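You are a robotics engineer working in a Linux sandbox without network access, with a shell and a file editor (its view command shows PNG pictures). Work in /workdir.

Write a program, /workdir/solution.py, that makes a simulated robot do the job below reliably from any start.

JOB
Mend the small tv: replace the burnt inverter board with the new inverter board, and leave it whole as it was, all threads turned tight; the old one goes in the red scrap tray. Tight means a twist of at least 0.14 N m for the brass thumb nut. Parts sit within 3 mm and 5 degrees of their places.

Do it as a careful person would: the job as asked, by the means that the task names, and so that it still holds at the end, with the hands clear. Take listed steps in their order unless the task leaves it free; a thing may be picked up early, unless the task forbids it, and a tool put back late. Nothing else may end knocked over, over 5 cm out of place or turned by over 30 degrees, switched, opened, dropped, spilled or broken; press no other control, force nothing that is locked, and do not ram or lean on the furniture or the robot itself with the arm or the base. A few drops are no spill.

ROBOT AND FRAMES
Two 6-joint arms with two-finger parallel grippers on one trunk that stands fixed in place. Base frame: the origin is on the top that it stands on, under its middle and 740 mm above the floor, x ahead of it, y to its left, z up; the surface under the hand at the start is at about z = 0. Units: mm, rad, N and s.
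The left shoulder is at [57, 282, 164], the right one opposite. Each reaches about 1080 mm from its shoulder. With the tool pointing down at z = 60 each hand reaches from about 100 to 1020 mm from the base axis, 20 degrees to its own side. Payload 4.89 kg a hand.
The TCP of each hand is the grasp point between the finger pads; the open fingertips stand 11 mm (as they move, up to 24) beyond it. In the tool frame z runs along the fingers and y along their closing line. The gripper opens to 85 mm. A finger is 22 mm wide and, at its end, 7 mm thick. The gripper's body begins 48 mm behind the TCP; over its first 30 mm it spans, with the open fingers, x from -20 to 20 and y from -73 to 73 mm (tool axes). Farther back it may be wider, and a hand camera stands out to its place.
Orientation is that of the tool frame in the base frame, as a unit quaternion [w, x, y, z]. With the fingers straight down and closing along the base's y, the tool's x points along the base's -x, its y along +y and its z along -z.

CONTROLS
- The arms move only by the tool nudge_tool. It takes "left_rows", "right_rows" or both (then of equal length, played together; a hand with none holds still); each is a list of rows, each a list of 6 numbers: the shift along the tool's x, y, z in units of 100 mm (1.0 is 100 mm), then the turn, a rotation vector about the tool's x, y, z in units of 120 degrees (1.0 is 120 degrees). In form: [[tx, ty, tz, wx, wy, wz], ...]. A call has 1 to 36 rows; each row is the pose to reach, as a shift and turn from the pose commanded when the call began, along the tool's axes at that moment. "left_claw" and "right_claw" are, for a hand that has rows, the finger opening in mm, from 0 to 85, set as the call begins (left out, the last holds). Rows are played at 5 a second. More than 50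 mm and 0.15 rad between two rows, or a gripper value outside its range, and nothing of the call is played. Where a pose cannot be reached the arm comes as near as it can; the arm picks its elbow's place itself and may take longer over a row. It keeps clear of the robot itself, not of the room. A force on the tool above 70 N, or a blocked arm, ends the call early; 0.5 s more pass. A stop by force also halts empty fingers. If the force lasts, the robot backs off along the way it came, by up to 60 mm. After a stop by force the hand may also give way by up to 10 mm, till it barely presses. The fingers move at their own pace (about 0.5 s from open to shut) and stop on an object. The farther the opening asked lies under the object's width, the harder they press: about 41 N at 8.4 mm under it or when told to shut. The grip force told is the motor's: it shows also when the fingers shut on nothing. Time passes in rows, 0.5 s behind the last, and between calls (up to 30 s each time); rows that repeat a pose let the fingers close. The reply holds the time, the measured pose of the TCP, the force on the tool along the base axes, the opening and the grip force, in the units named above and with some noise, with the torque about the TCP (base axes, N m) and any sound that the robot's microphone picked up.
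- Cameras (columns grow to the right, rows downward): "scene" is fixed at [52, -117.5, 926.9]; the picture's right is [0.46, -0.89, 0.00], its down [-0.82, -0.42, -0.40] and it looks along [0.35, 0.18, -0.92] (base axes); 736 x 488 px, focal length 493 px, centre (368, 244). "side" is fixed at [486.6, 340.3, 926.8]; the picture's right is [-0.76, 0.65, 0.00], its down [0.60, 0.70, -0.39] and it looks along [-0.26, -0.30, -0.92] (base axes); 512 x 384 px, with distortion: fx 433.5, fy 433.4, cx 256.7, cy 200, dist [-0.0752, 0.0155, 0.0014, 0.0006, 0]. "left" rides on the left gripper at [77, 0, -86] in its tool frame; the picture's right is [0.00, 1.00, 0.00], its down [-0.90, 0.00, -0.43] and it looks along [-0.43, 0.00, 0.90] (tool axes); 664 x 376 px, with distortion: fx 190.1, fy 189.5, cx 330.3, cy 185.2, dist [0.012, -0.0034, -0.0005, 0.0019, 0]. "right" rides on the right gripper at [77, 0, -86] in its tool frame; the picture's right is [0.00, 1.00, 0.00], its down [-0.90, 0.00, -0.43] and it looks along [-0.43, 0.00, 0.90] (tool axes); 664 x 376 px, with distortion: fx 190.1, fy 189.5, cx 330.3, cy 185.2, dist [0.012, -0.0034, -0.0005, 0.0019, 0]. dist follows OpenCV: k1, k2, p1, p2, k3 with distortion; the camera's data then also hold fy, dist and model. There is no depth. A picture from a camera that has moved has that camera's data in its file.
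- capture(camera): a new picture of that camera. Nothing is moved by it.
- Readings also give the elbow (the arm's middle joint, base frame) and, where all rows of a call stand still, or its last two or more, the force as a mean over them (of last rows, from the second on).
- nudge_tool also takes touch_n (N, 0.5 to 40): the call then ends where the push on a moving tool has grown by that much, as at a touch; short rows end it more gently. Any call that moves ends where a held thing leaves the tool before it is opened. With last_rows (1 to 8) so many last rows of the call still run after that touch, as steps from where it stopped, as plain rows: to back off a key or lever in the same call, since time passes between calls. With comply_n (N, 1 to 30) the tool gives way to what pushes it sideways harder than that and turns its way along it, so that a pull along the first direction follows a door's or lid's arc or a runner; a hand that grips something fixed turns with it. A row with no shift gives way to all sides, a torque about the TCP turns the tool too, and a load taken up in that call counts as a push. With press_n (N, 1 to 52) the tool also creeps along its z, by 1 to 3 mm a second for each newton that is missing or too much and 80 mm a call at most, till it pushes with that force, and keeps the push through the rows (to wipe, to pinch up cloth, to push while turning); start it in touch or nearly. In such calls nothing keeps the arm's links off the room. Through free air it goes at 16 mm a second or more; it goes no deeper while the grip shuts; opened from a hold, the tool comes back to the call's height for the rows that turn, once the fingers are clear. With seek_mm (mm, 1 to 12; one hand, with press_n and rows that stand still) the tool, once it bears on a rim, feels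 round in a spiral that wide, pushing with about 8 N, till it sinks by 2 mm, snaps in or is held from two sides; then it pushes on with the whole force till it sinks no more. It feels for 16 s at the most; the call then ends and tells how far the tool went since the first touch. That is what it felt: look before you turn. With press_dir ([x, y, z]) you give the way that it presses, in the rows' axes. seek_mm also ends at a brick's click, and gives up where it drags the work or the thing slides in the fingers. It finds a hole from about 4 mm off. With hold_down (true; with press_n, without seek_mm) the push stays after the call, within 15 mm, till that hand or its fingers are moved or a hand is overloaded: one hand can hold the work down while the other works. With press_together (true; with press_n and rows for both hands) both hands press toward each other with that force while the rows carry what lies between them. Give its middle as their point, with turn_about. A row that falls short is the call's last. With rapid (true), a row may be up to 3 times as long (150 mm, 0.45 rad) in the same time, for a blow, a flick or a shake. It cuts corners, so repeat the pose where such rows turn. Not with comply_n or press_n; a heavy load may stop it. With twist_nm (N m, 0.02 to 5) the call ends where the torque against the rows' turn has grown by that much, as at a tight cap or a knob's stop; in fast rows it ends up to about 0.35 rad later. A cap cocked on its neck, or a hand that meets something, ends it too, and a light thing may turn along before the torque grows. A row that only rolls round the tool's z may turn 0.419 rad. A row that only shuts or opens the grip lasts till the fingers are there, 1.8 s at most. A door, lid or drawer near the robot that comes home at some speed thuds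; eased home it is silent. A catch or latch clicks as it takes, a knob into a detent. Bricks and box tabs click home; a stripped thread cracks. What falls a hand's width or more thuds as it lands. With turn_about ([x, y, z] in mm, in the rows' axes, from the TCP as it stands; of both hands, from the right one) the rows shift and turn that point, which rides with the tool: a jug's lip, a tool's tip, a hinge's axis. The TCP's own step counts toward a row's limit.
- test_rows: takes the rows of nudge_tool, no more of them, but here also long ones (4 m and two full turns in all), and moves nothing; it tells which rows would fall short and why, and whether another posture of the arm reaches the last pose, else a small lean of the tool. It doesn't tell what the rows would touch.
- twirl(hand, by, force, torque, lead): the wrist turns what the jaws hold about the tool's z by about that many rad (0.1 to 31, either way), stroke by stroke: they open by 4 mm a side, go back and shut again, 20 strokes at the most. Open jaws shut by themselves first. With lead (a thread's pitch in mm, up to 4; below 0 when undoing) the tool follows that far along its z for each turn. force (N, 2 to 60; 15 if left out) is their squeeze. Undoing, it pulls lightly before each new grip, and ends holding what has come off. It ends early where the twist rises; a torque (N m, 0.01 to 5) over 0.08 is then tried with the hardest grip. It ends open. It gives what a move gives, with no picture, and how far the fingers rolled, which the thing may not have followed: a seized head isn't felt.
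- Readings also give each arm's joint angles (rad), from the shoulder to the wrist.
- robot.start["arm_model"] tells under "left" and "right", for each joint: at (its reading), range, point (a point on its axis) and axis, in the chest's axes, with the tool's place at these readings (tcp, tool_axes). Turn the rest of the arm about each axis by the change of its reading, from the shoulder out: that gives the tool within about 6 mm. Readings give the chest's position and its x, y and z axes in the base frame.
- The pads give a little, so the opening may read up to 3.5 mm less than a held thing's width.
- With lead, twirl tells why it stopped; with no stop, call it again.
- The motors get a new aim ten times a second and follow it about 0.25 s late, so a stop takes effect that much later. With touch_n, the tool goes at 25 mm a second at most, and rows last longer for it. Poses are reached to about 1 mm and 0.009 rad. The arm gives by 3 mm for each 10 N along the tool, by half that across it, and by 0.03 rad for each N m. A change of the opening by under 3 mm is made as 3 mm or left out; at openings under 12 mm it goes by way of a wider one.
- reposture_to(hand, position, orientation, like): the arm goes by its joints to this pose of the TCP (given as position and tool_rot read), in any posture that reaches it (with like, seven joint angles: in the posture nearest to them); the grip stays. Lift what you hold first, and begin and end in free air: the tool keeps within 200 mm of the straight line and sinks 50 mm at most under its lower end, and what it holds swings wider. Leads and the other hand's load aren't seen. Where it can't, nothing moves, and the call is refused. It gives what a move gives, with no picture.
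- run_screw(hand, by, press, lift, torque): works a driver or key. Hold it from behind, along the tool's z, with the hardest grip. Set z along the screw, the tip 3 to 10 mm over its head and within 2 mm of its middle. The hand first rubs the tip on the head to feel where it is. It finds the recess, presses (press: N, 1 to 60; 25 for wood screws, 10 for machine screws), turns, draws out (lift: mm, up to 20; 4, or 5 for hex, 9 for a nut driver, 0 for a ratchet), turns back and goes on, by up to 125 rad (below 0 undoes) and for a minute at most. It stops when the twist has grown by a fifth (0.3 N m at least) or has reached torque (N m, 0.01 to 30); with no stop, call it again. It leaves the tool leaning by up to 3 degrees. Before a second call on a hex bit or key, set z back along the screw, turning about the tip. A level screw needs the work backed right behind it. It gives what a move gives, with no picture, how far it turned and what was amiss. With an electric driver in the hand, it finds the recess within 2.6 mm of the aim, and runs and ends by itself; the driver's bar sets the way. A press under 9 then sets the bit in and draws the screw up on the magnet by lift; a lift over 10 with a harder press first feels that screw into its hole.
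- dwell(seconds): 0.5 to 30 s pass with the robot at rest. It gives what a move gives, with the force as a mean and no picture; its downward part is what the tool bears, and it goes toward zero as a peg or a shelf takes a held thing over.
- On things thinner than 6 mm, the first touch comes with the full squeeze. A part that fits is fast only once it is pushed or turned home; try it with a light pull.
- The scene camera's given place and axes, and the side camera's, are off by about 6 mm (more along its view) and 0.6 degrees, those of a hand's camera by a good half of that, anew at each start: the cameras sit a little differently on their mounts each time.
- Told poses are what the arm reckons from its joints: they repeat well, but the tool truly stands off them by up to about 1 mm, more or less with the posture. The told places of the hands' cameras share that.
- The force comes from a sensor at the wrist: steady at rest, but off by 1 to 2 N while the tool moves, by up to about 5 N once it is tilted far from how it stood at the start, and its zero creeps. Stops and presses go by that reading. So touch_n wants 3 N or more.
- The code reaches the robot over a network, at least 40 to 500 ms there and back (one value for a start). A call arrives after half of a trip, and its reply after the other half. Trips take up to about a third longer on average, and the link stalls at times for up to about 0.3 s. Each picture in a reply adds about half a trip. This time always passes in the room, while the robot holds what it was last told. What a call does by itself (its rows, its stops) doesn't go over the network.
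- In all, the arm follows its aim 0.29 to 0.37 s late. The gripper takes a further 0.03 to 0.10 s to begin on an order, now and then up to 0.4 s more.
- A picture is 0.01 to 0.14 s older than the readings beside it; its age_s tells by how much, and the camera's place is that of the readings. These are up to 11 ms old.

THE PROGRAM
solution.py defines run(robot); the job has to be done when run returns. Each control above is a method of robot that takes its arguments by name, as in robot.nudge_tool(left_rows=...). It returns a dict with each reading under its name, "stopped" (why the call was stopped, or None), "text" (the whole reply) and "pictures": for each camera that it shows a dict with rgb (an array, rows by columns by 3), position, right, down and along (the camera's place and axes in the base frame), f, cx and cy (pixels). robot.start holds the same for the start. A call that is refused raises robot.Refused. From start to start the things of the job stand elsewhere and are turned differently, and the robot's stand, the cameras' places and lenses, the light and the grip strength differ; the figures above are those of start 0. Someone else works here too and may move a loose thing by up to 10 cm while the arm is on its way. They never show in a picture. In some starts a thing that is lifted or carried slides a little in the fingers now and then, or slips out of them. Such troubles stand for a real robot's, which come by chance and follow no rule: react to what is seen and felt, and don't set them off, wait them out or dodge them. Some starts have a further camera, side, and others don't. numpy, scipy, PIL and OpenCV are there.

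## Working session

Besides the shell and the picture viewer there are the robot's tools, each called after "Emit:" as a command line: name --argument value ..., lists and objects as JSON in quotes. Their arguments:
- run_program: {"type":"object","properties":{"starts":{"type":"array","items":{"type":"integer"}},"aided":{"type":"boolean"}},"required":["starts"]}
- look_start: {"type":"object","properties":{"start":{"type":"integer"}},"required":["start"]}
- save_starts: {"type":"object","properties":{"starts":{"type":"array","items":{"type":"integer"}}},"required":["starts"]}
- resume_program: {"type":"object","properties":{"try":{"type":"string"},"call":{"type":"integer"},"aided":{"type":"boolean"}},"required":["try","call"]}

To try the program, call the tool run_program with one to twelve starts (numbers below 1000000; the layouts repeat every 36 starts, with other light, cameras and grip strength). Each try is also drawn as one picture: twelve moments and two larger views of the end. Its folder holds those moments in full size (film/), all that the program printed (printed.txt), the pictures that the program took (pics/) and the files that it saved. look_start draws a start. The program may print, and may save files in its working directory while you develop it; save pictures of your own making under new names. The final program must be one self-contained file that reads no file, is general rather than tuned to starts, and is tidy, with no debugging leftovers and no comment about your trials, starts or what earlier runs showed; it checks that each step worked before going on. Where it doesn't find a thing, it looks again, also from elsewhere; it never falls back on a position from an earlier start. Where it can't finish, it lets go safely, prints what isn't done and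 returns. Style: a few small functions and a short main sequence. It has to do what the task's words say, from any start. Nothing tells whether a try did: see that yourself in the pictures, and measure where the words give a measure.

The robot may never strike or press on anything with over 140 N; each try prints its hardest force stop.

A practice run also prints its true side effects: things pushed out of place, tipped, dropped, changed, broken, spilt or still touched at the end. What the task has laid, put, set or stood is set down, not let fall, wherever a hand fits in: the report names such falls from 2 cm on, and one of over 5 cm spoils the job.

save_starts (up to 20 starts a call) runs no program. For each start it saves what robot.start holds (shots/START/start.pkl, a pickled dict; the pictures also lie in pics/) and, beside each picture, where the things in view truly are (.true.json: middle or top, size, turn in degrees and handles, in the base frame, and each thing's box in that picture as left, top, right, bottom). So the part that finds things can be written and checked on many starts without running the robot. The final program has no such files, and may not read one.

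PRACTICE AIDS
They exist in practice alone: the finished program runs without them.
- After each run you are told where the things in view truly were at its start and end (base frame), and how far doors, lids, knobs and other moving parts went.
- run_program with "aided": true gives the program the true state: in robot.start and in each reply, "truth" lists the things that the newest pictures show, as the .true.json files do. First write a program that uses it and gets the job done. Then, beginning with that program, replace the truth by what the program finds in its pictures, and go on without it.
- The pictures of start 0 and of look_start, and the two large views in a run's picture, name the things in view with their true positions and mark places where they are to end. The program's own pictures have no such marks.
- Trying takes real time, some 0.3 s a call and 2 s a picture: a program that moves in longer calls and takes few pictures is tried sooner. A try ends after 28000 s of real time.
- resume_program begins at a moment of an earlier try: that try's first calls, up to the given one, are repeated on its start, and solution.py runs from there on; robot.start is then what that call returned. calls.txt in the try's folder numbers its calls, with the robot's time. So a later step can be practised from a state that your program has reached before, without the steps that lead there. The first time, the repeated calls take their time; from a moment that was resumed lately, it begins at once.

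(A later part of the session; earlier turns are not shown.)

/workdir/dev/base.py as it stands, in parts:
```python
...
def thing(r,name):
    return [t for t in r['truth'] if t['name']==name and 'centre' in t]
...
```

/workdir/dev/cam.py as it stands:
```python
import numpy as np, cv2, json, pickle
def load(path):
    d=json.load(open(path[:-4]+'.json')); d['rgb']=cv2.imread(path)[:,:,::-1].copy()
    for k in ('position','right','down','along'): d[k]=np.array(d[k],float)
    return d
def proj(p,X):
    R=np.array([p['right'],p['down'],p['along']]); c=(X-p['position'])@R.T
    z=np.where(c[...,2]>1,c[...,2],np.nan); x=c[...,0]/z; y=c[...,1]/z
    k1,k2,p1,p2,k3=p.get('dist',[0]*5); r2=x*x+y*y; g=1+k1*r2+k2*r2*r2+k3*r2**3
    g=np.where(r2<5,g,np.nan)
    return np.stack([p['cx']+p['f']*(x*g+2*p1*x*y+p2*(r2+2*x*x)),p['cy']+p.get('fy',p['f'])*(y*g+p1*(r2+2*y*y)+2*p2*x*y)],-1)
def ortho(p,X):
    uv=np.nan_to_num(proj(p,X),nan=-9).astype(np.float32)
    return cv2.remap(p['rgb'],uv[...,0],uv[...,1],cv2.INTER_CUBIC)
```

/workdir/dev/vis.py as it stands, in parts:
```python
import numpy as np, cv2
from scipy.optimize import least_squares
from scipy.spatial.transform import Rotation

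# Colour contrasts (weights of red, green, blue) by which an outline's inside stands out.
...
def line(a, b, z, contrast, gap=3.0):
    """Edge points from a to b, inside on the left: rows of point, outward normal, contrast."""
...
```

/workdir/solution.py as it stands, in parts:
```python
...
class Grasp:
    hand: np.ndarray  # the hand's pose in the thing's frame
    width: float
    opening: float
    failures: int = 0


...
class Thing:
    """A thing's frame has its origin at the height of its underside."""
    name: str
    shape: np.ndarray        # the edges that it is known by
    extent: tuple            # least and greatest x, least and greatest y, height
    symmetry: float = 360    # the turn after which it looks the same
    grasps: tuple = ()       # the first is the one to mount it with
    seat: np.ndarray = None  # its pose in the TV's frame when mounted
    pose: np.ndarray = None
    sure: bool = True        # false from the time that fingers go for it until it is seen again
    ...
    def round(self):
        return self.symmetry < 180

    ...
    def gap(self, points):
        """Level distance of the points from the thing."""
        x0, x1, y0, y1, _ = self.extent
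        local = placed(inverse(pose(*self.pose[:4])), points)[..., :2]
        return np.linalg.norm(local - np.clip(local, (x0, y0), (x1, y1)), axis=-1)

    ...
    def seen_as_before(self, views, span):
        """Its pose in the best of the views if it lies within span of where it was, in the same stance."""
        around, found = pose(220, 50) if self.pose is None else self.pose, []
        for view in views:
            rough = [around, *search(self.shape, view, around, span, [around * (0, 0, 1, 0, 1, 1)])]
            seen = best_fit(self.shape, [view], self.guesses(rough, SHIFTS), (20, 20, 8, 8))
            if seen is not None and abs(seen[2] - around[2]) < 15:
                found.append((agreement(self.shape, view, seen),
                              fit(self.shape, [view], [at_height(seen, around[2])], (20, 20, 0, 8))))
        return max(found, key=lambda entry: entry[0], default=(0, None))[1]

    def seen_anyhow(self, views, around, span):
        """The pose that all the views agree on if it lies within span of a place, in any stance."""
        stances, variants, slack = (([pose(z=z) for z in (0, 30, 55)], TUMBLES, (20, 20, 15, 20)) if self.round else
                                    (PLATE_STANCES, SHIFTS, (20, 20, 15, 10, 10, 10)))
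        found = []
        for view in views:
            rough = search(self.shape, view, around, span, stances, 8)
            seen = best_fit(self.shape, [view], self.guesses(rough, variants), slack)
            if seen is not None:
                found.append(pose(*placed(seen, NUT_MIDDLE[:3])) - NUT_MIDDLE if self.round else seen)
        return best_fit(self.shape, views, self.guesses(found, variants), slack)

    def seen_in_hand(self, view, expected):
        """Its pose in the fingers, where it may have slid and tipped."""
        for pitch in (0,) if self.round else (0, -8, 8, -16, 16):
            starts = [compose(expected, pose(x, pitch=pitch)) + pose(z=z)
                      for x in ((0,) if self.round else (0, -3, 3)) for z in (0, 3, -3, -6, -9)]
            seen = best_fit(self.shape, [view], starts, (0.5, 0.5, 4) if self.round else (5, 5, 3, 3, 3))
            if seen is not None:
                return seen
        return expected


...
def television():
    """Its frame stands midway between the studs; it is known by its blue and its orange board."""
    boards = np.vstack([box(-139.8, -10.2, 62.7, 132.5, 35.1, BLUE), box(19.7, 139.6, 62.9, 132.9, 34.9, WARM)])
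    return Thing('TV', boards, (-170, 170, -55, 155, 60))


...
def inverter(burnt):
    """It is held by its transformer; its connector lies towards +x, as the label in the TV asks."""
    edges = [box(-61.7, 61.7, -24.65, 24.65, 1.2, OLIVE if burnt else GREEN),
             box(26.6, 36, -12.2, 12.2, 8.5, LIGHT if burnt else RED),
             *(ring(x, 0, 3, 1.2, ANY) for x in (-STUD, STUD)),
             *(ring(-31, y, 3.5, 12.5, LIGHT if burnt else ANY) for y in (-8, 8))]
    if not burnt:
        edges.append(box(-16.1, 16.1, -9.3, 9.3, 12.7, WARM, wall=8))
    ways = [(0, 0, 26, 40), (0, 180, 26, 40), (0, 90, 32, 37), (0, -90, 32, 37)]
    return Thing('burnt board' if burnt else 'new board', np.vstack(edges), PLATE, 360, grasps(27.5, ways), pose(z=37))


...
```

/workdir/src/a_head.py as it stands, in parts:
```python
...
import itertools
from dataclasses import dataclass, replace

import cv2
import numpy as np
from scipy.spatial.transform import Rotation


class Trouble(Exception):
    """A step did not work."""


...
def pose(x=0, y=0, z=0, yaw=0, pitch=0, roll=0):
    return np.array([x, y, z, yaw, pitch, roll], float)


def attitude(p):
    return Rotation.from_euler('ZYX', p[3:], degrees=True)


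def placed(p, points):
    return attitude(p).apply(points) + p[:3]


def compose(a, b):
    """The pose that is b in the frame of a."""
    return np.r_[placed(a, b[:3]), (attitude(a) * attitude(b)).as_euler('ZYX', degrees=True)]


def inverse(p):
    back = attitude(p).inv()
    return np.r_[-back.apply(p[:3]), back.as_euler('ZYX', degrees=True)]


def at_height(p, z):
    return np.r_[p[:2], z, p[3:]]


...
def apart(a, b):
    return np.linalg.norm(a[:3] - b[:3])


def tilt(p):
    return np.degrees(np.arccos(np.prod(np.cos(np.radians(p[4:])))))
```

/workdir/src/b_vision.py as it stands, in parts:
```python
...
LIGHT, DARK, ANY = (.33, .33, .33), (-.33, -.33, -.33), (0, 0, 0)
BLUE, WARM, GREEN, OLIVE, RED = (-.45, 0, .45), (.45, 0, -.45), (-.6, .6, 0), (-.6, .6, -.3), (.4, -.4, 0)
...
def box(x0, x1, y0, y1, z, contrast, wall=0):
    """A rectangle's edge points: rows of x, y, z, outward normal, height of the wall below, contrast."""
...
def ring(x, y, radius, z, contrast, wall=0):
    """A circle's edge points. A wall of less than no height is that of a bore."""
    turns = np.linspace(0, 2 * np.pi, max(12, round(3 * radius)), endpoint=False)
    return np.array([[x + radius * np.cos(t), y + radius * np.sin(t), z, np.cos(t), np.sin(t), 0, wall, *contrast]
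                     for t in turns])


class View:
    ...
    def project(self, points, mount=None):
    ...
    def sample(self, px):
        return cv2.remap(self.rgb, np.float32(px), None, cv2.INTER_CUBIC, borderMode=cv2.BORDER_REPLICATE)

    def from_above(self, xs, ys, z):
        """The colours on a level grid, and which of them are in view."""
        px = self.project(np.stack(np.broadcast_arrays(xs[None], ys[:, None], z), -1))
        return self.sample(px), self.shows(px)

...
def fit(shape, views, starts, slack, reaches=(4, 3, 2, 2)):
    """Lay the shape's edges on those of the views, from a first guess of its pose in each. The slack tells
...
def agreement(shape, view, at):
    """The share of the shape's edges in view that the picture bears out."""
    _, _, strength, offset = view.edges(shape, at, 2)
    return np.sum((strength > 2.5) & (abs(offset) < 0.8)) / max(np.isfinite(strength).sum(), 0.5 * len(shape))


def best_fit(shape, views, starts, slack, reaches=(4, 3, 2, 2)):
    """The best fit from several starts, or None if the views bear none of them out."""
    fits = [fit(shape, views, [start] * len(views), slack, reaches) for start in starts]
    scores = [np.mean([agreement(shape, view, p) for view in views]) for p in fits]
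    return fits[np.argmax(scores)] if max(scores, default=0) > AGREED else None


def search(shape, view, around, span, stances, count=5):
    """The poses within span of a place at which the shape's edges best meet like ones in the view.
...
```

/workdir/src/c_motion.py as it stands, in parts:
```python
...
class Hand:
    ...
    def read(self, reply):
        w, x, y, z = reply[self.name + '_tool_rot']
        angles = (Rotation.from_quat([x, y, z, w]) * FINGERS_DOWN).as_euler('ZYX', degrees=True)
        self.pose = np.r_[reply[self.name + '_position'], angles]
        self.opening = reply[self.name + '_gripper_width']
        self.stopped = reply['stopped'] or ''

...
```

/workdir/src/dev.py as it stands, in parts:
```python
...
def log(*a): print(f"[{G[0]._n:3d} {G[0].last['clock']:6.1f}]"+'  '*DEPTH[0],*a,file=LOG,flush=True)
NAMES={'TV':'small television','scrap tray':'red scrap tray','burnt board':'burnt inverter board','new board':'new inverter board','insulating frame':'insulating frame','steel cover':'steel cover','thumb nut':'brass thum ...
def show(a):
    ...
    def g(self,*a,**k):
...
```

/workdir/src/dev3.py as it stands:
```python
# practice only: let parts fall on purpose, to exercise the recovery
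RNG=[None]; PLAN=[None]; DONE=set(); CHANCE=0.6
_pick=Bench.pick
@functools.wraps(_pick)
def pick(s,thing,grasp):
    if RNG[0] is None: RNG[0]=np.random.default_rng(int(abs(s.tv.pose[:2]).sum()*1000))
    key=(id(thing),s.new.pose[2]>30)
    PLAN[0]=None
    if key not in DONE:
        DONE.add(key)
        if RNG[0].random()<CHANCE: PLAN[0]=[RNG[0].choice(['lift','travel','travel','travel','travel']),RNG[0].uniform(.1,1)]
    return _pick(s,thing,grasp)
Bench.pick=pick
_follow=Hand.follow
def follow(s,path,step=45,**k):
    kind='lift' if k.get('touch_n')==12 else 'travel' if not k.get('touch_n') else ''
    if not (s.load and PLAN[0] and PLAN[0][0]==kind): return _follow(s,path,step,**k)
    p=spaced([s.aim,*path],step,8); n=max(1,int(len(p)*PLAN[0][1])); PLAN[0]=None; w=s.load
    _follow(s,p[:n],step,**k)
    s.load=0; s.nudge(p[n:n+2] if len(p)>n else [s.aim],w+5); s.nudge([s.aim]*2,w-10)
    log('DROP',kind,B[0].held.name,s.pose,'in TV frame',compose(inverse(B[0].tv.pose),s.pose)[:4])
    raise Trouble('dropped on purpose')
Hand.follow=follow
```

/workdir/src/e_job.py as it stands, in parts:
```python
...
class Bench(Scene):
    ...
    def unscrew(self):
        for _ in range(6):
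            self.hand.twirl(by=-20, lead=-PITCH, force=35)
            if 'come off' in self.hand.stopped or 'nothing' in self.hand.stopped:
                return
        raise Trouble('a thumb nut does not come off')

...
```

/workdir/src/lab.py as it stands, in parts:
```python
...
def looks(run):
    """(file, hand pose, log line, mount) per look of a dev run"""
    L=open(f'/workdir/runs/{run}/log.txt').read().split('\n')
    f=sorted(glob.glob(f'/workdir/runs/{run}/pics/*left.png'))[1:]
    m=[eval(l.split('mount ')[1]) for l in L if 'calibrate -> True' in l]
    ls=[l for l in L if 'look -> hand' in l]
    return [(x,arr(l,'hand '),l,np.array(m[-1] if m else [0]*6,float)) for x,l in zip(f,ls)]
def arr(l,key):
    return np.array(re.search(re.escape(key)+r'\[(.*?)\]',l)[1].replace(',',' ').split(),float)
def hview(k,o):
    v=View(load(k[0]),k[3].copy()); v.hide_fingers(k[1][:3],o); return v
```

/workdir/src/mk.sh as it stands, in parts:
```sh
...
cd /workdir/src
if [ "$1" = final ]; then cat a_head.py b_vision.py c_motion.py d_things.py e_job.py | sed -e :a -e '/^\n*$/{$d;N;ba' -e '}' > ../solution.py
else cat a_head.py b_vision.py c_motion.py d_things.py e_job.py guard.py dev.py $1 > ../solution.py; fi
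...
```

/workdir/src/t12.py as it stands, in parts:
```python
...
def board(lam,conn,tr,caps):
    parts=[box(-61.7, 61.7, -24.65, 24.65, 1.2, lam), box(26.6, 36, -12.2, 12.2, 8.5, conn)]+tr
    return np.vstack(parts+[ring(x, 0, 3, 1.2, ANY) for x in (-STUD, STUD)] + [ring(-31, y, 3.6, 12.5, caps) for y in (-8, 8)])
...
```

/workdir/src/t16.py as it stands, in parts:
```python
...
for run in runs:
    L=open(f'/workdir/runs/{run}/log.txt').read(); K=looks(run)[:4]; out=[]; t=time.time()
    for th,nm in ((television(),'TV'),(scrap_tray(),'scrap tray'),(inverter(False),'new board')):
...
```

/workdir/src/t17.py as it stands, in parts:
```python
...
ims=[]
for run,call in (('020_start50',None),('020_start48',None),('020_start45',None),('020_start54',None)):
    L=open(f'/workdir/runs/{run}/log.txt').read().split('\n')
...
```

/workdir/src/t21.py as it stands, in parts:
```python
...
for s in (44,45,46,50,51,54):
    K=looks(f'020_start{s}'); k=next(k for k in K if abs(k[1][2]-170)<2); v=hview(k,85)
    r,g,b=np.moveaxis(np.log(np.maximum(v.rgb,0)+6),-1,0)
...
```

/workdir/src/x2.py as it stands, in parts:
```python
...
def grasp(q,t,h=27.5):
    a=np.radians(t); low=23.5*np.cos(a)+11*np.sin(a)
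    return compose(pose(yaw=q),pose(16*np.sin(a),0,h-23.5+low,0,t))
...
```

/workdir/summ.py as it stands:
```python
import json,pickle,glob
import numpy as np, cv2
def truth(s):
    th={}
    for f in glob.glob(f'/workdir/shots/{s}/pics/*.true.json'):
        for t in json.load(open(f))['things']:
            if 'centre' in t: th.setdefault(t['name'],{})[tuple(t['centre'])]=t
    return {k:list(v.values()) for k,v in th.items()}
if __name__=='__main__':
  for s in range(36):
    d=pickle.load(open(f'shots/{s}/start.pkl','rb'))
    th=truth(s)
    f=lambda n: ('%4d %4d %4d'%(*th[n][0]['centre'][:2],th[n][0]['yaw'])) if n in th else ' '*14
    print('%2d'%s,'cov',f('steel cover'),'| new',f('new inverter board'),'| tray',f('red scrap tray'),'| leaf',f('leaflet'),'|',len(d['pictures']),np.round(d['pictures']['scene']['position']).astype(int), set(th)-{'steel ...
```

View /workdir/pics/z.png

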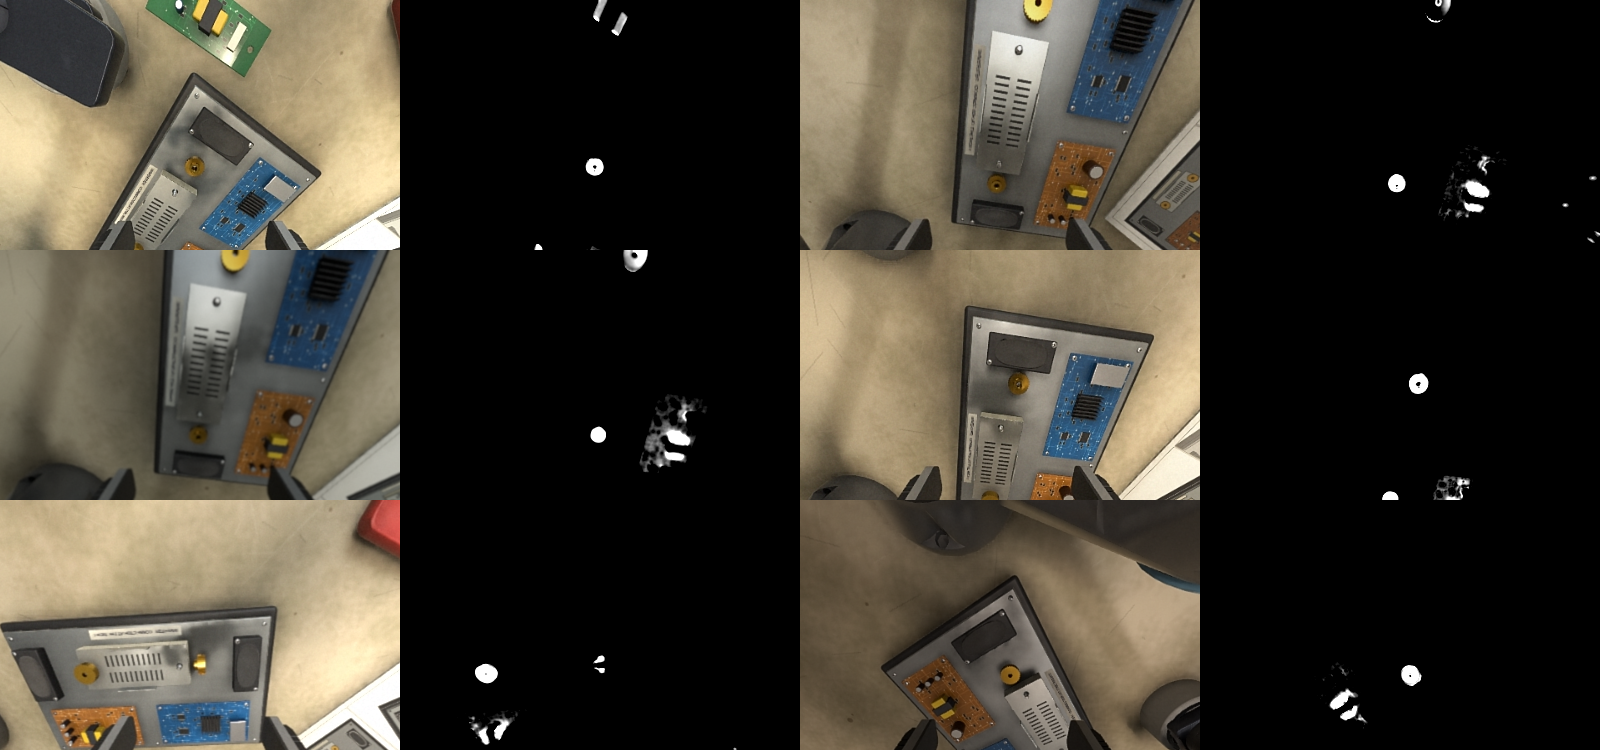

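```bash
cd /workdir/src; mkdir -p old2; cp a_head.py b_vision.py c_motion.py d_things.py e_job.py dev.py dev3.py old2/
python3 - <<'E'
s=open('a_head.py').read()
s=s.replace("""from dataclasses import dataclass, replace
""","""from collections import Counter
from dataclasses import dataclass, field, replace
""").replace("""from scipy.spatial.transform import Rotation
""","""from scipy.optimize import least_squares
from scipy.spatial.transform import Rotation
""").replace('''    """A step did not work."""
''','''    """A step did not work and may be tried again."""


class DeadEnd(Exception):
    """The job cannot go on."""
''')
open('a_head.py','w').write(s)
E
cat > d_things.py <<'E'
# ---------------------------------------------------------------- the things

STUD = 52  # from the middle of the stack to each stud

# How a plate may come to lie, and the first guesses around a rough pose from which a fit begins.
STANCES = [pose(z=z, pitch=pitch, roll=roll) for z in (0, 18, 36, 54) for pitch in range(-24, 25, 12)
           for roll in range(-40, 41, 20) if z + 10 > 1.05 * abs(pitch) + 0.42 * abs(roll)]
SHIFTS = [pose(x, yaw=yaw) for x in (0, -3, 3) for yaw in (0, 180)]


def cuboid(x0, x1, y0, y1, z0, z1):
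    return np.array(list(itertools.product((x0, x1), (y0, y1), (z0, z1))), float)


@dataclass
class Grasp:
    hand: np.ndarray  # the hand's pose in the thing's frame
    width: float
    opening: float
    way: tuple = ()   # alike for grasps that put the fingertips at the same places

    def fingertips(self):
        across = [side * (self.opening / 2 + thickness) for side in (1, -1) for thickness in (0, 7)]
        return placed(self.hand, np.array(list(itertools.product((-11, 0, 11), across, [-21]))))


def grasps(*ways):
    """Upright grasps first, then leaning ones whose fingertips are as low. A way is x, y, z, yaw, width, opening."""
    options = []
    for lean, way, flip in itertools.product((0, 20, 40, 55), ways, (0, 180)):
        c, s = np.cos(np.radians(lean)), np.sin(np.radians(lean))
        hand = compose(pose(*way[:3], way[3] + flip), pose(16 * s, 0, 23 * (c - 1) + 11 * s, pitch=lean))
        options.append(Grasp(hand, *way[4:], way))
    return tuple(options)


@dataclass(eq=False)
class Thing:
    """A thing's frame has its origin at the height of its underside."""
    name: str
    shape: np.ndarray        # the edges that it is known by
    extent: np.ndarray       # the corners of a box around it
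    symmetry: float = 360    # the turn after which it looks the same
    grasps: tuple = ()       # the first is the one to mount it with
    seat: np.ndarray = None  # its pose in the TV's frame when mounted
    pose: np.ndarray = None
    sure: bool = True        # false from the time that fingers go for it until it is seen again
    toppled: int = 0         # degrees by which it lies turned over
    twin: 'Thing' = None     # what it could be mistaken for
    tried: Counter = field(default_factory=Counter)  # ways of grasping it since it was last set down

    def corners(self):
        return placed(self.pose, self.extent)

    def gap(self, points):
        """Level distance of the points from the thing."""
        local = placed(inverse(pose(*self.pose[:4])), points)[..., :2]
        return np.linalg.norm(local - np.clip(local, self.extent[0, :2], self.extent[-1, :2]), axis=-1)

    def guesses(self, rough):
        """First guesses around the rough poses, but for those where its twin lies."""
        taken = [] if self.twin is None or self.twin.pose is None else [self.twin.pose]
        return [compose(p, shift) for p in rough if all(apart(p, q) > 18 for q in taken) for shift in SHIFTS]

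    def seen_as_before(self, views, span):
        """Its pose in the best of the views if it lies within span of where it was, in the same stance."""
        around, found = pose(220, 50) if self.pose is None else self.pose, []
        for view in views:
            rough = [around, *search(self.shape, view, around, span, [around * (0, 0, 1, 0, 1, 1)])]
            seen = best_fit(self.shape, [view], self.guesses(rough), (20, 20, 8, 8))
            if seen is not None and abs(seen[2] - around[2]) < 15:
                found.append((agreement(self.shape, view, seen),
                              fit(self.shape, [view], [at_height(seen, around[2])], (20, 20, 0, 8))))
        return max(found, key=lambda entry: entry[0], default=(0, None))[1]

    def glimpsed(self, views, around, span):
        """The pose that all the views agree on if it lies within span of a place, in any stance."""
        slack = (20, 20, 15, 10, 10, 10)
        found = [best_fit(self.shape, [view], self.guesses(search(self.shape, view, around, span, STANCES, 8)), slack)
                 for view in views]
        return best_fit(self.shape, views, self.guesses(p for p in found if p is not None), slack)

    def examined(self, views, rough):
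        """Its pose by close views from several sides."""
        return self.glimpsed(views, rough, 40)

    def seen_in_hand(self, view, expected):
        """Its pose in the fingers, where it may have slid and tipped."""
        for pitch in (0, -8, 8, -16, 16):
            starts = [compose(expected, pose(x, pitch=pitch)) + pose(z=z)
                      for x in (0, -3, 3) for z in (0, 3, -3, -6, -9)]
            seen = best_fit(self.shape, [view], starts, (5, 5, 3, 3, 3))
            if seen is not None:
                return seen
        return expected


def television():
    """Its frame stands midway between the studs; it is known by its blue and its orange board."""
    boards = np.vstack([box(-139.8, -10.2, 62.7, 132.5, 35.1, BLUE), box(19.7, 139.6, 62.9, 132.9, 34.9, WARM)])
    return Thing('TV', boards, cuboid(-170, 170, -55, 155, 0, 30))


def scrap_tray():
    return Thing('scrap tray', box(-95, 95, -60, 60, 23, RED, wall=8), cuboid(-95, 95, -60, 60, 0, 25), 180)


def inverter(burnt):
    """It is held by its transformer; its connector lies towards +x, as the label in the TV asks."""
    edges = [box(-61.7, 61.7, -24.65, 24.65, 1.2, OLIVE if burnt else GREEN),
             box(26.6, 36, -12.2, 12.2, 8.5, LIGHT if burnt else RED),
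             *(ring(x, 0, 3, 1.2, ANY) for x in (-STUD, STUD)),
             *(ring(-31, y, 3.5, 12.5, LIGHT if burnt else ANY) for y in (-8, 8))]
    if not burnt:
        edges.append(box(-16.1, 16.1, -9.3, 9.3, 12.7, WARM, wall=8))
    return Thing('burnt board' if burnt else 'new board', np.vstack(edges), cuboid(-62, 62, -25, 25, 0, 15), 360,
                 grasps((0, 0, 26.3, 0, 26, 40), (0, 0, 26.3, 90, 32, 37)), pose(z=37))


def insulating_frame():
    """It is held across its sides or, where these are not free, by one side or one end."""
    edges = [box(-62, 62, -25, 25, 15, ANY, wall=15), box(-42, 42, -21, 21, 15, ANY),
             *(ring(x, 0, 3.2, 15, DARK) for x in (-STUD, STUD))]
    ways = [*((x, 0, 22.8, 0, 50, 59) for x in (0, -35, 35)), *((0, y, 27, 0, 4, 18) for y in (-23, 23)),
            *((x, 0, 26, 90, 20, 30) for x in (-STUD, STUD))]
    return Thing('insulating frame', np.vstack(edges), cuboid(-62, 62, -25, 25, 0, 15), 180, grasps(*ways), pose(z=38.6))


def steel_cover():
    """It is held by the tabs in the middle of its sides, or by one of them."""
    edges = [box(-62, 62, -25, 25, 1.2, ANY), *(ring(x, 0, 3.2, 1.2, ANY) for x in (-STUD, STUD)),
             *(box(x - 1.2, x + 1.2, y - 6.45, y + 6.45, 1.2, DARK) for x in range(-30, 31, 6) for y in (-10, 10))]
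    ways = [(0, 0, 22.3, 0, 50, 59), *((0, y, 26, 0, 1, 16) for y in (-24.4, 24.4)),
            *((x, 0, 22.3, 0, 50, 59) for x in (-15, 15))]
    return Thing('steel cover', np.vstack(edges), cuboid(-62, 62, -25, 25, 0, 11), 180, grasps(*ways), pose(z=53.6))


# A thumb nut is a knurled disc on a collar. Each is a radius and two heights from the middle of the disc.
KNURL, COLLAR = (11.1, -4.5, 4.5), (5.5, -8.5, -4.5)
NUT_MIDDLE = {0: 8.5, 90: 11.1, 180: 4.5}  # its height above what the nut lies on, by how far that has toppled
NUT_GRASPS = grasps(*((x, y, 25.7, yaw, 22, 33) for x, y, yaw in [
    (0, 0, 0), (0, 0, 90), (-6, 0, 0), (6, 0, 0), (0, -6, 90), (0, 6, 90), (0, 0, 45), (0, 0, -45)]))


def brass(view, around, span, step):
    """On a level grid around a place: its points, how brassy they look, and whether their colour tells."""
    xs, ys = around[:2, None] + np.arange(-span, span, step)
    colours, seen = view.from_above(xs, ys, around[2])
    red, green, blue = np.moveaxis(np.log(np.maximum(colours, 0) + 6), -1, 0)
    share = np.clip((green - blue - 0.5) / 0.4, 0, 1) * np.clip((0.32 - abs(red - green - 0.2)) / 0.08, 0, 1)
    points = np.stack(np.broadcast_arrays(xs[None], ys[:, None], around[2]), -1)
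    return points, share * seen, seen & (colours[..., 0] < 240)


def silhouette(middle, eye, points):
    """How far a nut with this middle covers each of the points, seen from the eye."""
    eye, points = placed(inverse(middle), eye), placed(inverse(middle), points.reshape(-1, 3))
    rays, cover = points - eye, 0
    nearest = -(rays[:, :2] @ eye[:2]) / (rays[:, :2] ** 2).sum(1)
    for radius, *heights in (KNURL, COLLAR):
        ends = np.sort((np.array(heights)[:, None] - eye[2]) / rays[:, 2], axis=0)
        passing = np.linalg.norm(eye[:2] + np.clip(nearest, *ends)[:, None] * rays[:, :2], axis=1)
        cover = np.maximum(cover, np.clip(0.5 + (radius - passing) / 2, 0, 1))
    return cover


def plain_face(views, middle):
    """Whether the nut's upper face is even around its bore, as the one without the collar is."""
    face = np.array([(r * np.cos(t), r * np.sin(t), 4.5) for r in (5, 6, 7, 8) for t in np.arange(0, 6.2, 0.2)])
    spreads = []
    for view in views:
        shade = np.log(np.maximum(view.sample(view.project(placed(middle, face))[None])[0, :, 0], 0) + 6)
        spreads.append(np.std(shade - face @ np.linalg.lstsq(face, shade, rcond=None)[0]))
    return np.median(spreads) < PLAIN
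PLAIN=0.04

class Nut(Thing):
    """Once it has toppled, its pose is that of the spot under it, with the collar towards -x if it is on its rim."""

    def __init__(self, x):
        edges = [ring(0, 0, 11, 12.8, WARM), ring(0, 0, 2.5, 12.8, DARK)]
        super().__init__('thumb nut', np.vstack(edges), cuboid(-12, 12, -12, 12, 0, 13), 1, NUT_GRASPS, pose(x, 0, 54.8))

    def topple(self, angle):
        self.toppled, self.symmetry = angle, 360 if angle == 90 else 1
        self.grasps = tuple(grasp for grasp in NUT_GRASPS if angle != 90 or grasp.way[3] == 0)

    def seen_as_before(self, views, span):
        seen = None if self.toppled else super().seen_as_before(views, span)
        return seen if seen is not None and plain_face(views, compose(seen, pose(z=NUT_MIDDLE[0]))) else None

    def glimpsed(self, views, around, span):
        """The middle of the best blob of brass."""
        blobs = []
        for z in range(5, 70, 8):
            points, shares, _ = zip(*(brass(view, at_height(around, z), span, 2) for view in views))
            blob = np.subtract(*(cv2.GaussianBlur(np.mean(shares, 0), (0, 0), sigma) for sigma in (3, 7)))
            blobs.append((blob.max(), pose(*points[0].reshape(-1, 3)[blob.argmax()])))
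        strength, middle = max(blobs, key=lambda entry: entry[0])
        return middle if strength > 0.15 else None

    def examined(self, views, rough):
        """Its pose by its silhouettes in close views, from which it also learns how far it has toppled."""
        rough = self.glimpsed(views, rough, 90)
        if rough is None or len(views) < 2:
            return None
        patches = [(view.picture['position'], *brass(view, rough, 22, 1)) for view in views]

        def misfit(p):
            miss = np.concatenate([(silhouette(pose(*p), eye, points) - share.ravel()) * told.ravel()
                                   for eye, points, share, told in patches])
            return miss * np.where(miss > 0, 0.6, 1)

        starts = [(0, 5), *((yaw, pitch) for pitch in (40, 88) for yaw in range(0, 360, 60))]
        best = min((least_squares(misfit, np.r_[rough[:3], start], x_scale=(1, 1, 1, 10, 10), max_nfev=15)
                    for start in starts), key=lambda result: result.cost)
        self.q=2 * best.cost / sum(share.sum() for _, _, share, _ in patches); self.raw=best.x
        if 2 * best.cost > 0.3 * sum(share.sum() for _, _, share, _ in patches):
            return None
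        axis = attitude(pose(*best.x)).apply((0, 0, 1))
        slant = np.degrees(np.arccos(abs(axis[2])))
        if slant < 60:
            axis *= np.sign(axis[2])
        middle = pose(*best.x[:3], np.degrees(np.arctan2(axis[1], axis[0])), slant * (12 < slant < 60))
        self.topple(90 if slant >= 60 else 0 if plain_face(views, middle) else 180)
        if self.toppled:
            return pose(*middle[:2], middle[2] - NUT_MIDDLE[self.toppled], middle[3])
        return best_fit(self.shape, views, [compose(middle, pose(z=-NUT_MIDDLE[0]))], (5, 5, 5))

    def seen_in_hand(self, view, expected):
        starts = [] if self.toppled else [expected + pose(z=z) for z in (0, 3, -3, -6, -9)]
        seen = best_fit(self.shape, [view], starts, (0.5, 0.5, 4))
        return expected if seen is None else seen


E
cat > t22.py <<'E'
from lab import *
out=pickle.load(open('nuts.pkl','rb'))
K=looks('020_start51'); ks=[k for k in K if abs(k[1][2]-170)<2 and np.linalg.norm(k[1][:2]-(300,-75))<5][:2]
out.append(('51',ks,np.array([297,-72,42.]),90,0))
def spreads(views, middle):
    face = np.array([(r * np.cos(t), r * np.sin(t), 4.5) for r in (5, 6, 7, 8) for t in np.arange(0, 6.2, 0.2)]); o=[]
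    for view in views:
        shade = np.log(np.maximum(view.sample(view.project(placed(middle, face))[None])[0, :, 0], 0) + 6)
        o.append(round(float(np.std(shade - face @ np.linalg.lstsq(face, shade, rcond=None)[0])),3))
    return o
for run,ks,c,t,yaw in out:
    vs=[hview(k,85) for k in ks]; n=Nut(0); t0=time.time()
    for v in vs: v.clear[np.linalg.norm(np.mgrid[:376,:664][::-1].transpose(1,2,0)-v.project(c),axis=2)>45]=0
    p=n.examined(vs,pose(*c)+pose(10,10))
    print(run[-2:],c,t,'->',n.toppled,p,f'q {n.q:.2f}',n.raw,spreads(vs,pose(*n.raw[:3])),[round(float(agreement(n.shape,v,p)),2) for v in vs] if p is not None and not n.toppled else '',round(time.time()-t0,1))
E
python3 t22.py
```

```text
44 [169. -52.  37.] 180 -> 180 [168.21 -51.88  30.57 127.94   0.     0.  ] q 0.02 [168.21 -51.88  35.07 127.94  22.58] [0.123, 0.148, 0.085]  1.2
44 [ 149. -240.   37.] 180 -> 180 [ 149.04 -240.82   31.33  131.02    0.      0.  ] q 0.02 [ 149.04 -240.82   35.83  131.02   19.68] [0.135, 0.105]  0.8
45 [ 187. -217.   37.] 180 -> 180 [ 187.69 -218.02   31.59   -1.25    0.      0.  ] q 0.02 [ 187.69 -218.02   36.09   -1.25   28.29] [0.097, 0.143, 0.105]  1.2
46 [ 206. -198.   37.] 180 -> 180 [ 204.98 -198.09   30.92 -129.51    0.      0.  ] q 0.02 [ 204.98 -198.09   35.42  230.49   31.99] [0.08, 0.095, 0.055]  1.2
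48 [ 224. -223.   37.] 0 -> 0 [ 228.07 -223.72   30.69  170.57   16.96    0.  ] q 0.02 [ 224.88 -222.66   39.43  170.57   16.96] [0.029, 0.02, 0.009] [0.82, 0.69, 0.38] 1.2
49 [238. -60.  66.] 0 -> 180 [ 237.8   -60.13   64.6  -113.5     0.      0.  ] q 0.03 [237.8  -60.13  69.1  246.5   32.35] [0.02, 0.016, 0.025]  1.2
49 [ 175. -199.   37.] 180 -> 180 [ 174.21 -199.74   31.87   -8.67    0.      0.  ] q 0.03 [ 174.21 -199.74   36.37   -8.67   30.04] [0.081, 0.086, 0.073]  1.2
50 [197. -87.  37.] 180 -> 180 [197.06 -86.2   31.32 109.39   0.     0.  ] q 0.03 [197.06 -86.2   35.82 109.39  12.62] [0.09, 0.14, 0.086]  1.2
52 [ 233. -237.   37.] 0 -> 180 [ 232.9  -235.25   35.6   144.4     0.      0.  ] q 0.03 [ 232.9  -235.25   40.1   144.4    16.51] [0.039, 0.038, 0.026]  1.3
53 [169. -89.  66.] 0 -> 180 [ 170.16  -89.39   64.64 -125.6     0.      0.  ] q 0.02 [170.16 -89.39  69.14 234.4   30.45] [0.022, 0.018, 0.013]  1.3
54 [ 145. -224.   37.] 0 -> 180 [ 144.62 -222.67   35.1   111.21    0.      0.  ] q 0.03 [ 144.62 -222.67   39.6   111.21   22.27] [0.033, 0.011]  0.9
55 [305. -54.  37.] 180 -> 180 [306.35 -52.12  31.99 -13.29   0.     0.  ] q 0.04 [306.35 -52.12  36.49 -13.29  19.77] [0.101, 0.108, 0.092]  1.2
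51 [297. -72.  42.] 90 -> 90 [299.3  -72.08  27.49  52.16   0.     0.  ] q 0.17 [299.3  -72.08  38.59  52.16  87.93] [0.181, 0.168]  0.9
```

```bash
cd /workdir/src; python3 - <<'E'
s=open('d_things.py').read()
s=s.replace('''def silhouette(middle, eye, points):
    """How far a nut with this middle covers each of the points, seen from the eye."""''','''def silhouette(middle, blur, eye, points):
    """How far a nut with this middle, grown by some blur, covers each of the points as seen from the eye."""''')
s=s.replace("for radius, *heights in (KNURL, COLLAR):","for radius, *heights in np.array([KNURL, COLLAR]) + (blur, -blur, blur):")
s=s.replace("silhouette(pose(*p), eye, points)","silhouette(pose(*p[:5]), p[5], eye, points)")
s=s.replace("np.r_[rough[:3], start], x_scale=(1, 1, 1, 10, 10)","np.r_[rough[:3], start, 1], x_scale=(1, 1, 1, 10, 10, 1)")
s=s.replace("pose(*best.x)","pose(*best.x[:5])")
open('d_things.py','w').write(s)
E
python3 t22.py
```

```text
44 [169. -52.  37.] 180 -> 180 [168.22 -52.03  30.54 160.48   0.     0.  ] q 0.02 [168.22 -52.03  35.04 160.48   2.7   -0.37] [0.121, 0.156, 0.083]  1.5
44 [ 149. -240.   37.] 180 -> 180 [ 149.05 -240.84   31.38  153.48    0.      0.  ] q 0.02 [ 149.05 -240.84   35.88  153.48   13.55   -0.26] [0.135, 0.105]  1.0
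45 [ 187. -217.   37.] 180 -> 180 [ 187.56 -217.81   31.37  148.84    0.      0.  ] q 0.02 [ 187.56 -217.81   35.87  148.84   13.97   -0.26] [0.099, 0.146, 0.105]  1.5
46 [ 206. -198.   37.] 180 -> 180 [ 205.05 -197.95   30.85   75.89    0.      0.  ] q 0.01 [ 205.05 -197.95   35.35   75.89    9.47   -0.6 ] [0.081, 0.093, 0.056]  1.5
48 [ 224. -223.   37.] 0 -> 0 [ 227.91 -223.64   30.67  171.23   16.28    0.  ] q 0.02 [ 224.89 -222.68   39.45  171.23   16.28   -0.05] [0.029, 0.02, 0.009] [0.8, 0.69, 0.38] 1.6
49 [238. -60.  66.] 0 -> 180 [ 237.91  -60.04   64.86 -123.93    0.      0.  ] q 0.01 [237.91 -60.04  69.36 236.07  16.12  -0.77] [0.021, 0.016, 0.025]  1.5
49 [ 175. -199.   37.] 180 -> 180 [ 174.1  -199.71   31.66  177.65    0.      0.  ] q 0.02 [ 174.1  -199.71   36.16  177.65   18.28   -0.45] [0.082, 0.088, 0.073]  1.5
50 [197. -87.  37.] 180 -> 180 [197.04 -86.13  31.34 119.16   0.     0.  ] q 0.03 [197.04 -86.13  35.84 119.16  14.25   0.1 ] [0.09, 0.139, 0.086]  1.5
52 [ 233. -237.   37.] 0 -> 180 [ 232.87 -235.17   35.64  127.39    0.      0.  ] q 0.03 [ 232.87 -235.17   40.14  127.39   19.62    0.22] [0.039, 0.04, 0.028]  1.5
53 [169. -89.  66.] 0 -> 0 [169.85 -91.6   59.98  83.04  13.9   -0.  ] q 0.01 [170.16 -89.18  69.05  83.04  13.9   -0.58] [0.022, 0.018, 0.013] [0.73, 0.47, 0.71] 1.6
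54 [ 145. -224.   37.] 0 -> 180 [ 144.63 -222.67   35.06  111.96    0.      0.  ] q 0.03 [ 144.63 -222.67   39.56  111.96   22.85    0.09] [0.034, 0.011]  0.9
55 [305. -54.  37.] 180 -> 180 [306.31 -52.08  32.09  -6.57   0.     0.  ] q 0.04 [306.31 -52.08  36.59  -6.57  23.47   0.07] [0.101, 0.109, 0.092]  1.4
51 [297. -72.  42.] 90 -> 90 [298.22 -72.62  30.49  34.68   0.     0.  ] q 0.10 [298.22 -72.62  41.59  34.68 103.89  -1.46] [0.206, 0.182]  1.0
```

```bash
cd /workdir/src; python3 - <<'E'
s=open('d_things.py').read()
a=s.index("def plain_face"); b=s.index("class Nut")
s=s[:a]+'''def outlined_middle(views, rough):
    """The pose of a nut's middle with which its silhouettes cover the brass near a rough place, or None."""
    patches = [(view.picture['position'], *brass(view, rough, 22, 1)) for view in views]

    def misfit(p):
        miss = np.concatenate([(silhouette(pose(*p[:5]), p[5], eye, points) - share.ravel()) * told.ravel()
                               for eye, points, share, told in patches])
        return miss * np.where(miss > 0, 0.6, 1)

    starts = [(0, 5), *((yaw, pitch) for pitch in (40, 88) for yaw in range(0, 360, 60))]
    best = min((least_squares(misfit, np.r_[rough[:3], start, 0], x_scale=(1, 1, 1, 10, 10, 1), max_nfev=15)
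                for start in starts), key=lambda result: result.cost)
    covered = 2 * best.cost < 0.25 * sum(share.sum() for _, _, share, _ in patches) and abs(best.x[5]) < 2.5
    return pose(*best.x[:5]) if covered else None


def plain_face(views, at):
    """Whether the upper face of a nut at this pose is even, as the one without the collar is."""
    face = np.array([(r * np.cos(t), r * np.sin(t), 12.8) for r in (5, 6, 7, 8) for t in np.arange(0, 6.2, 0.2)])
    shades = np.log(np.maximum([view.sample(view.project(placed(at, face))[None])[0, :, 0] for view in views], 0) + 6)
    global PL; PL=np.std(shades.T - face @ np.linalg.lstsq(face, shades.T, rcond=None)[0], axis=0)
    return np.median(np.std(shades.T - face @ np.linalg.lstsq(face, shades.T, rcond=None)[0], axis=0)) < 0.048


def heading(p):
    """The direction in which a pose's upright leans."""
    x, y, _ = attitude(p).apply((0, 0, 1))
    return np.degrees(np.arctan2(y, x))


'''+s[b:]
s=s.replace("plain_face(views, compose(seen, pose(z=NUT_MIDDLE[0])))","plain_face(views, seen)")
a=s.index("        rough = self.glimpsed(views, rough, 90)"); b=s.index("    def seen_in_hand(self, view, expected):\n        starts = []")
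s=s[:a]+'''        rough = self.glimpsed(views, rough, 90) if len(views) > 1 else None
        middle = None if rough is None else outlined_middle(views, rough)
        if middle is None:
            return None
        self.raw=middle
        slanted = middle if tilt(middle) < 90 else compose(middle, pose(roll=180))
        starts = [compose(p, pose(z=-NUT_MIDDLE[0])) for p in (pose(*middle[:3]), slanted)]
        seen = best_fit(self.shape, views, starts, (5, 5, 5, 0, 15, 15))
        self.raw2=seen
        if seen is not None and tilt(seen) < 60 and plain_face(views, seen):
            self.topple(0)
            if tilt(seen) > 12:
                return pose(*seen[:3], heading(seen), tilt(seen))
            return fit(self.shape, views, starts[:1] * len(views), (5, 5, 5))
        self.topple(90 if tilt(slanted) > 55 else 180)
        return pose(*middle[:2], middle[2] - NUT_MIDDLE[self.toppled], heading(middle))

'''+s[b:]
open('d_things.py','w').write(s)
E
cat > t22.py <<'E'
from lab import *
import lab
out=pickle.load(open('nuts.pkl','rb'))
K=looks('020_start51'); ks=[k for k in K if abs(k[1][2]-170)<2 and np.linalg.norm(k[1][:2]-(300,-75))<5][:2]
out.append(('51',ks,np.array([297,-72,42.]),90,0))
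for run,ks,c,t,yaw in out:
    vs=[hview(k,85) for k in ks]; n=Nut(0); t0=time.time(); lab.PL=None
    for v in vs: v.clear[np.linalg.norm(np.mgrid[:376,:664][::-1].transpose(1,2,0)-v.project(c),axis=2)>45]=0
    p=n.examined(vs,pose(*c)+pose(10,10))
    print(run[-2:],c,t,'->',n.toppled,p,f'{tilt(n.raw):.0f}',n.raw2 is not None and f'{tilt(n.raw2):.0f}',lab.PL is not None and lab.PL*100,[round(float(agreement(n.shape,v,p)),2) for v in vs] if p is not None and not n.toppled else '',round(time.time()-t0,1))
E
python3 t22.py
```

```text
44 [169. -52.  37.] 180 -> 180 [168.22 -52.03  30.54 161.51   0.     0.  ] 3 6 [12.03 16.34  9.04]  1.6
44 [ 149. -240.   37.] 180 -> 180 [ 149.05 -240.84   31.38  153.49    0.      0.  ] 14 7 [12.78 12.05]  1.1
45 [ 187. -217.   37.] 180 -> 180 [ 187.56 -217.81   31.36  148.36    0.      0.  ] 14 7 [ 9.67 15.19 10.84]  1.6
46 [ 206. -198.   37.] 180 -> 180 [ 205.05 -197.95   30.85   75.71    0.      0.  ] 9 8 [7.83 8.97 5.75]  1.6
48 [ 224. -223.   37.] 0 -> 0 [ 224.72 -223.05   30.73    0.      0.      0.  ] 16 2 [2.95 1.87 0.81] [0.71, 0.73, 0.73] 1.6
49 [238. -60.  66.] 0 -> 0 [237.8  -59.69  60.01   0.     0.     0.  ] 16 1 [1.76 1.6  2.47] [0.8, 0.8, 0.73] 1.6
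49 [ 175. -199.   37.] 180 -> 180 [ 174.1  -199.71   31.66  177.7     0.      0.  ] 18 8 [9.28 8.51 8.37]  1.7
50 [197. -87.  37.] 180 -> 180 [197.04 -86.17  31.27 114.84   0.     0.  ] 14 6 [ 8.91 14.67  8.64]  1.6
52 [ 233. -237.   37.] 0 -> 0 [ 232.86 -236.15   31.03    0.      0.      0.  ] 20 1 [3.47 2.54 1.87] [0.91, 0.62, 0.67] 1.6
53 [169. -89.  66.] 0 -> 0 [170.11 -89.06  59.75   0.     0.     0.  ] 14 1 [2.23 1.91 1.36] [0.73, 0.71, 0.69] 1.6
54 [ 145. -224.   37.] 0 -> 0 [ 144.52 -222.92   30.66    0.      0.      0.  ] 23 7 [3.48 1.06] [0.73, 0.67] 1.2
55 [305. -54.  37.] 180 -> 180 [306.3  -52.1   32.08  -7.59   0.     0.  ] 24 9 [10.57 10.09  9.31]  1.6
51 [297. -72.  42.] 90 -> 90 [298.58 -71.98  30.45  50.18   0.     0.  ] 85 False False  1.1
```

```bash
cd /workdir/src; cat > t23.py <<'E'
from lab import *
out=pickle.load(open('nuts.pkl','rb'))
D=[([hview(k,85) for k in ks],c) for run,ks,c,t,yaw in out if t==0]
for name,con in (('WARM',WARM),('R',(.6,0,-.3))):
  for r in (10.5,10.8,11,11.3):
    for zb in (12.8,12):
      for wall in (0,3,5):
        sh=np.vstack([ring(0,0,r,12.8,con,wall),ring(0,0,2.5,zb,DARK)]); a=[]; zs=[]
        for vs,c in D:
            z0=30.5 if c[2]<50 else 59.6
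            p=fit(sh,vs,[pose(c[0],c[1],z0)]*len(vs),(5,5,5)); a+=[agreement(sh,v,p) for v in vs]; zs.append(p[2]-z0)
        if np.mean(a)>.8: print(name,r,zb,wall,round(np.mean(a),2),round(min(a),2),np.array(zs))
E
python3 t23.py
```

```text
WARM 10.8 12.8 3 0.84 0.68 [0.17 0.63 0.53 0.45 0.29]
WARM 10.8 12.8 5 0.89 0.77 [0.97 0.85 0.94 0.59 0.7 ]
WARM 10.8 12 3 0.84 0.68 [0.65 0.86 0.86 0.7  0.52]
WARM 10.8 12 5 0.9 0.77 [0.99 1.04 1.1  0.78 0.78]
WARM 11 12.8 3 0.92 0.82 [0.26 0.41 0.4  0.18 0.19]
WARM 11 12.8 5 0.91 0.8 [0.63 0.56 0.77 0.24 0.39]
WARM 11 12 3 0.92 0.82 [0.47 0.6  0.55 0.46 0.39]
WARM 11 12 5 0.93 0.84 [0.76 0.83 0.91 0.55 0.6 ]
WARM 11.3 12.8 0 0.89 0.76 [-0.24 -0.15  0.11 -0.28 -0.28]
WARM 11.3 12.8 3 0.95 0.85 [ 0.09  0.12  0.17 -0.19 -0.03]
WARM 11.3 12.8 5 0.87 0.8 [ 0.1   0.11  0.37 -0.16 -0.08]
WARM 11.3 12 0 0.86 0.74 [ 0.04 -0.06  0.25 -0.06  0.02]
WARM 11.3 12 3 0.95 0.87 [0.31 0.35 0.29 0.07 0.23]
WARM 11.3 12 5 0.88 0.8 [0.34 0.27 0.54 0.13 0.25]
R 10.5 12.8 5 0.81 0.61 [1.07 1.05 1.39 0.72 1.12]
R 10.5 12 5 0.83 0.66 [1.16 1.3  1.5  0.92 1.08]
R 10.8 12.8 3 0.86 0.68 [0.25 0.47 0.72 0.18 0.37]
R 10.8 12.8 5 0.86 0.68 [1.01 0.57 1.21 0.33 0.76]
R 10.8 12 3 0.87 0.7 [0.69 0.68 0.93 0.53 0.55]
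R 10.8 12 5 0.88 0.7 [1.1  0.9  1.34 0.68 0.84]
R 11 12.8 3 0.9 0.71 [0.41 0.35 0.64 0.03 0.26]
R 11 12.8 5 0.84 0.67 [0.76 0.29 0.97 0.04 0.47]
R 11 12 3 0.9 0.73 [0.59 0.67 0.75 0.36 0.48]
R 11 12 5 0.86 0.62 [0.88 0.67 1.11 0.44 0.67]
R 11.3 12.8 0 0.91 0.74 [-0.26 -0.51  0.13 -0.54 -0.3 ]
R 11.3 12.8 3 0.9 0.72 [ 0.21 -0.04  0.44 -0.28  0.03]
R 11.3 12 0 0.89 0.76 [ 0.01 -0.42  0.29 -0.36  0.02]
R 11.3 12 3 0.9 0.61 [0.45 0.43 0.56 0.11 0.33]
R 11.3 12 5 0.8 0.63 [ 0.36  0.01  0.68 -0.03  0.31]
```

```bash
cd /workdir/src; sed -i 's/ring(0, 0, 11, 12.8, WARM)/ring(0, 0, 11.3, 12.8, WARM, wall=3)/' d_things.py; cat > t24.py <<'E'
from lab import *
# in-hand nut fits with the new model
for s in range(44,56):
    run=f'020_start{s}'; L=open(f'/workdir/runs/{run}/log.txt').read().split('\n'); K={k[2]:k for k in looks(run)}; o=[]
    for i,l in enumerate(L):
        if 'seen_in_hand -> thumb' in l and 'tilt 0' in l:
            k=K.get(L[i-1])
            if not k: continue
            v=hview(k,22); n=Nut(0); e=compose(k[1],pose(z=-27.2)); p=n.seen_in_hand(v,e); o.append(f'{p[2]-e[2]:.1f} {agreement(n.shape,v,p):.2f}')
    print(s,o)
run='020_start50'; L=open(f'/workdir/runs/{run}/log.txt').read(); tvp=arr(L,'seen_as_before -> TV ')
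K=looks(run); ims=[]
tvp=arr(L[L.index('calibrate -> True'):],'seen_as_before -> TV ')
for k in K[5:9]:
    v=hview(k,85); g=np.stack(np.broadcast_arrays(np.arange(-180,180,.6)[None],np.arange(160,-60,-.6)[:,None],48),-1)
    im=np.uint8(np.clip(v.sample(v.project(placed(tvp,g.reshape(-1,3)).reshape(g.shape))),0,255))[:,:,::-1].copy()
    for x in range(-150,151,50): cv2.line(im,(int((x+180)/.6),0),(int((x+180)/.6),400),(255,255,255))
    for y in range(-50,151,50): cv2.line(im,(0,int((160-y)/.6)),(600,int((160-y)/.6)),(255,255,255))
    ims.append(im)
cv2.imwrite('/workdir/pics/z.png',np.vstack([np.hstack(ims[:2]),np.hstack(ims[2:])]))
E
python3 t24.py; cat t16.py
```

```text
44 []
45 []
46 []
47 []
48 []
49 ['-1.8 0.78']
50 []
51 []
52 ['-1.4 0.72']
53 ['-1.0 0.72']
54 ['-0.4 0.67']
55 []
exec(open('lab.py').read())
runs=sorted(os.path.basename(p) for p in glob.glob('/workdir/runs/01[89]_*'))[int(sys.argv[1])::2]
for run in runs:
    L=open(f'/workdir/runs/{run}/log.txt').read(); K=looks(run)[:4]; out=[]; t=time.time()
    for th,nm in ((television(),'TV'),(scrap_tray(),'scrap tray'),(inverter(False),'new board')):
        ls=[l for l in L.split('\n') if f'spot -> True {nm}[' in l]
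        if not ls: continue
        ref=arr(ls[1 if nm=='TV' else 0],nm); s=nm[:3]+':'
        for k in K:
            v=hview(k,85)
            if nm=='TV': v.mount=np.zeros(6)
            p=th.seen_as_before(v,450)
            s+=' -' if p is None else (' ok' if apart(p,ref)<12 and abs(wrap((p[3]-ref[3])*360/th.symmetry))<8 else f' BAD{p[:4]}')+f'{agreement(th.shape,v,p):.1f}'
        out.append(s)
    print(run,' | '.join(out),f'{time.time()-t:.0f}s',flush=True)
```

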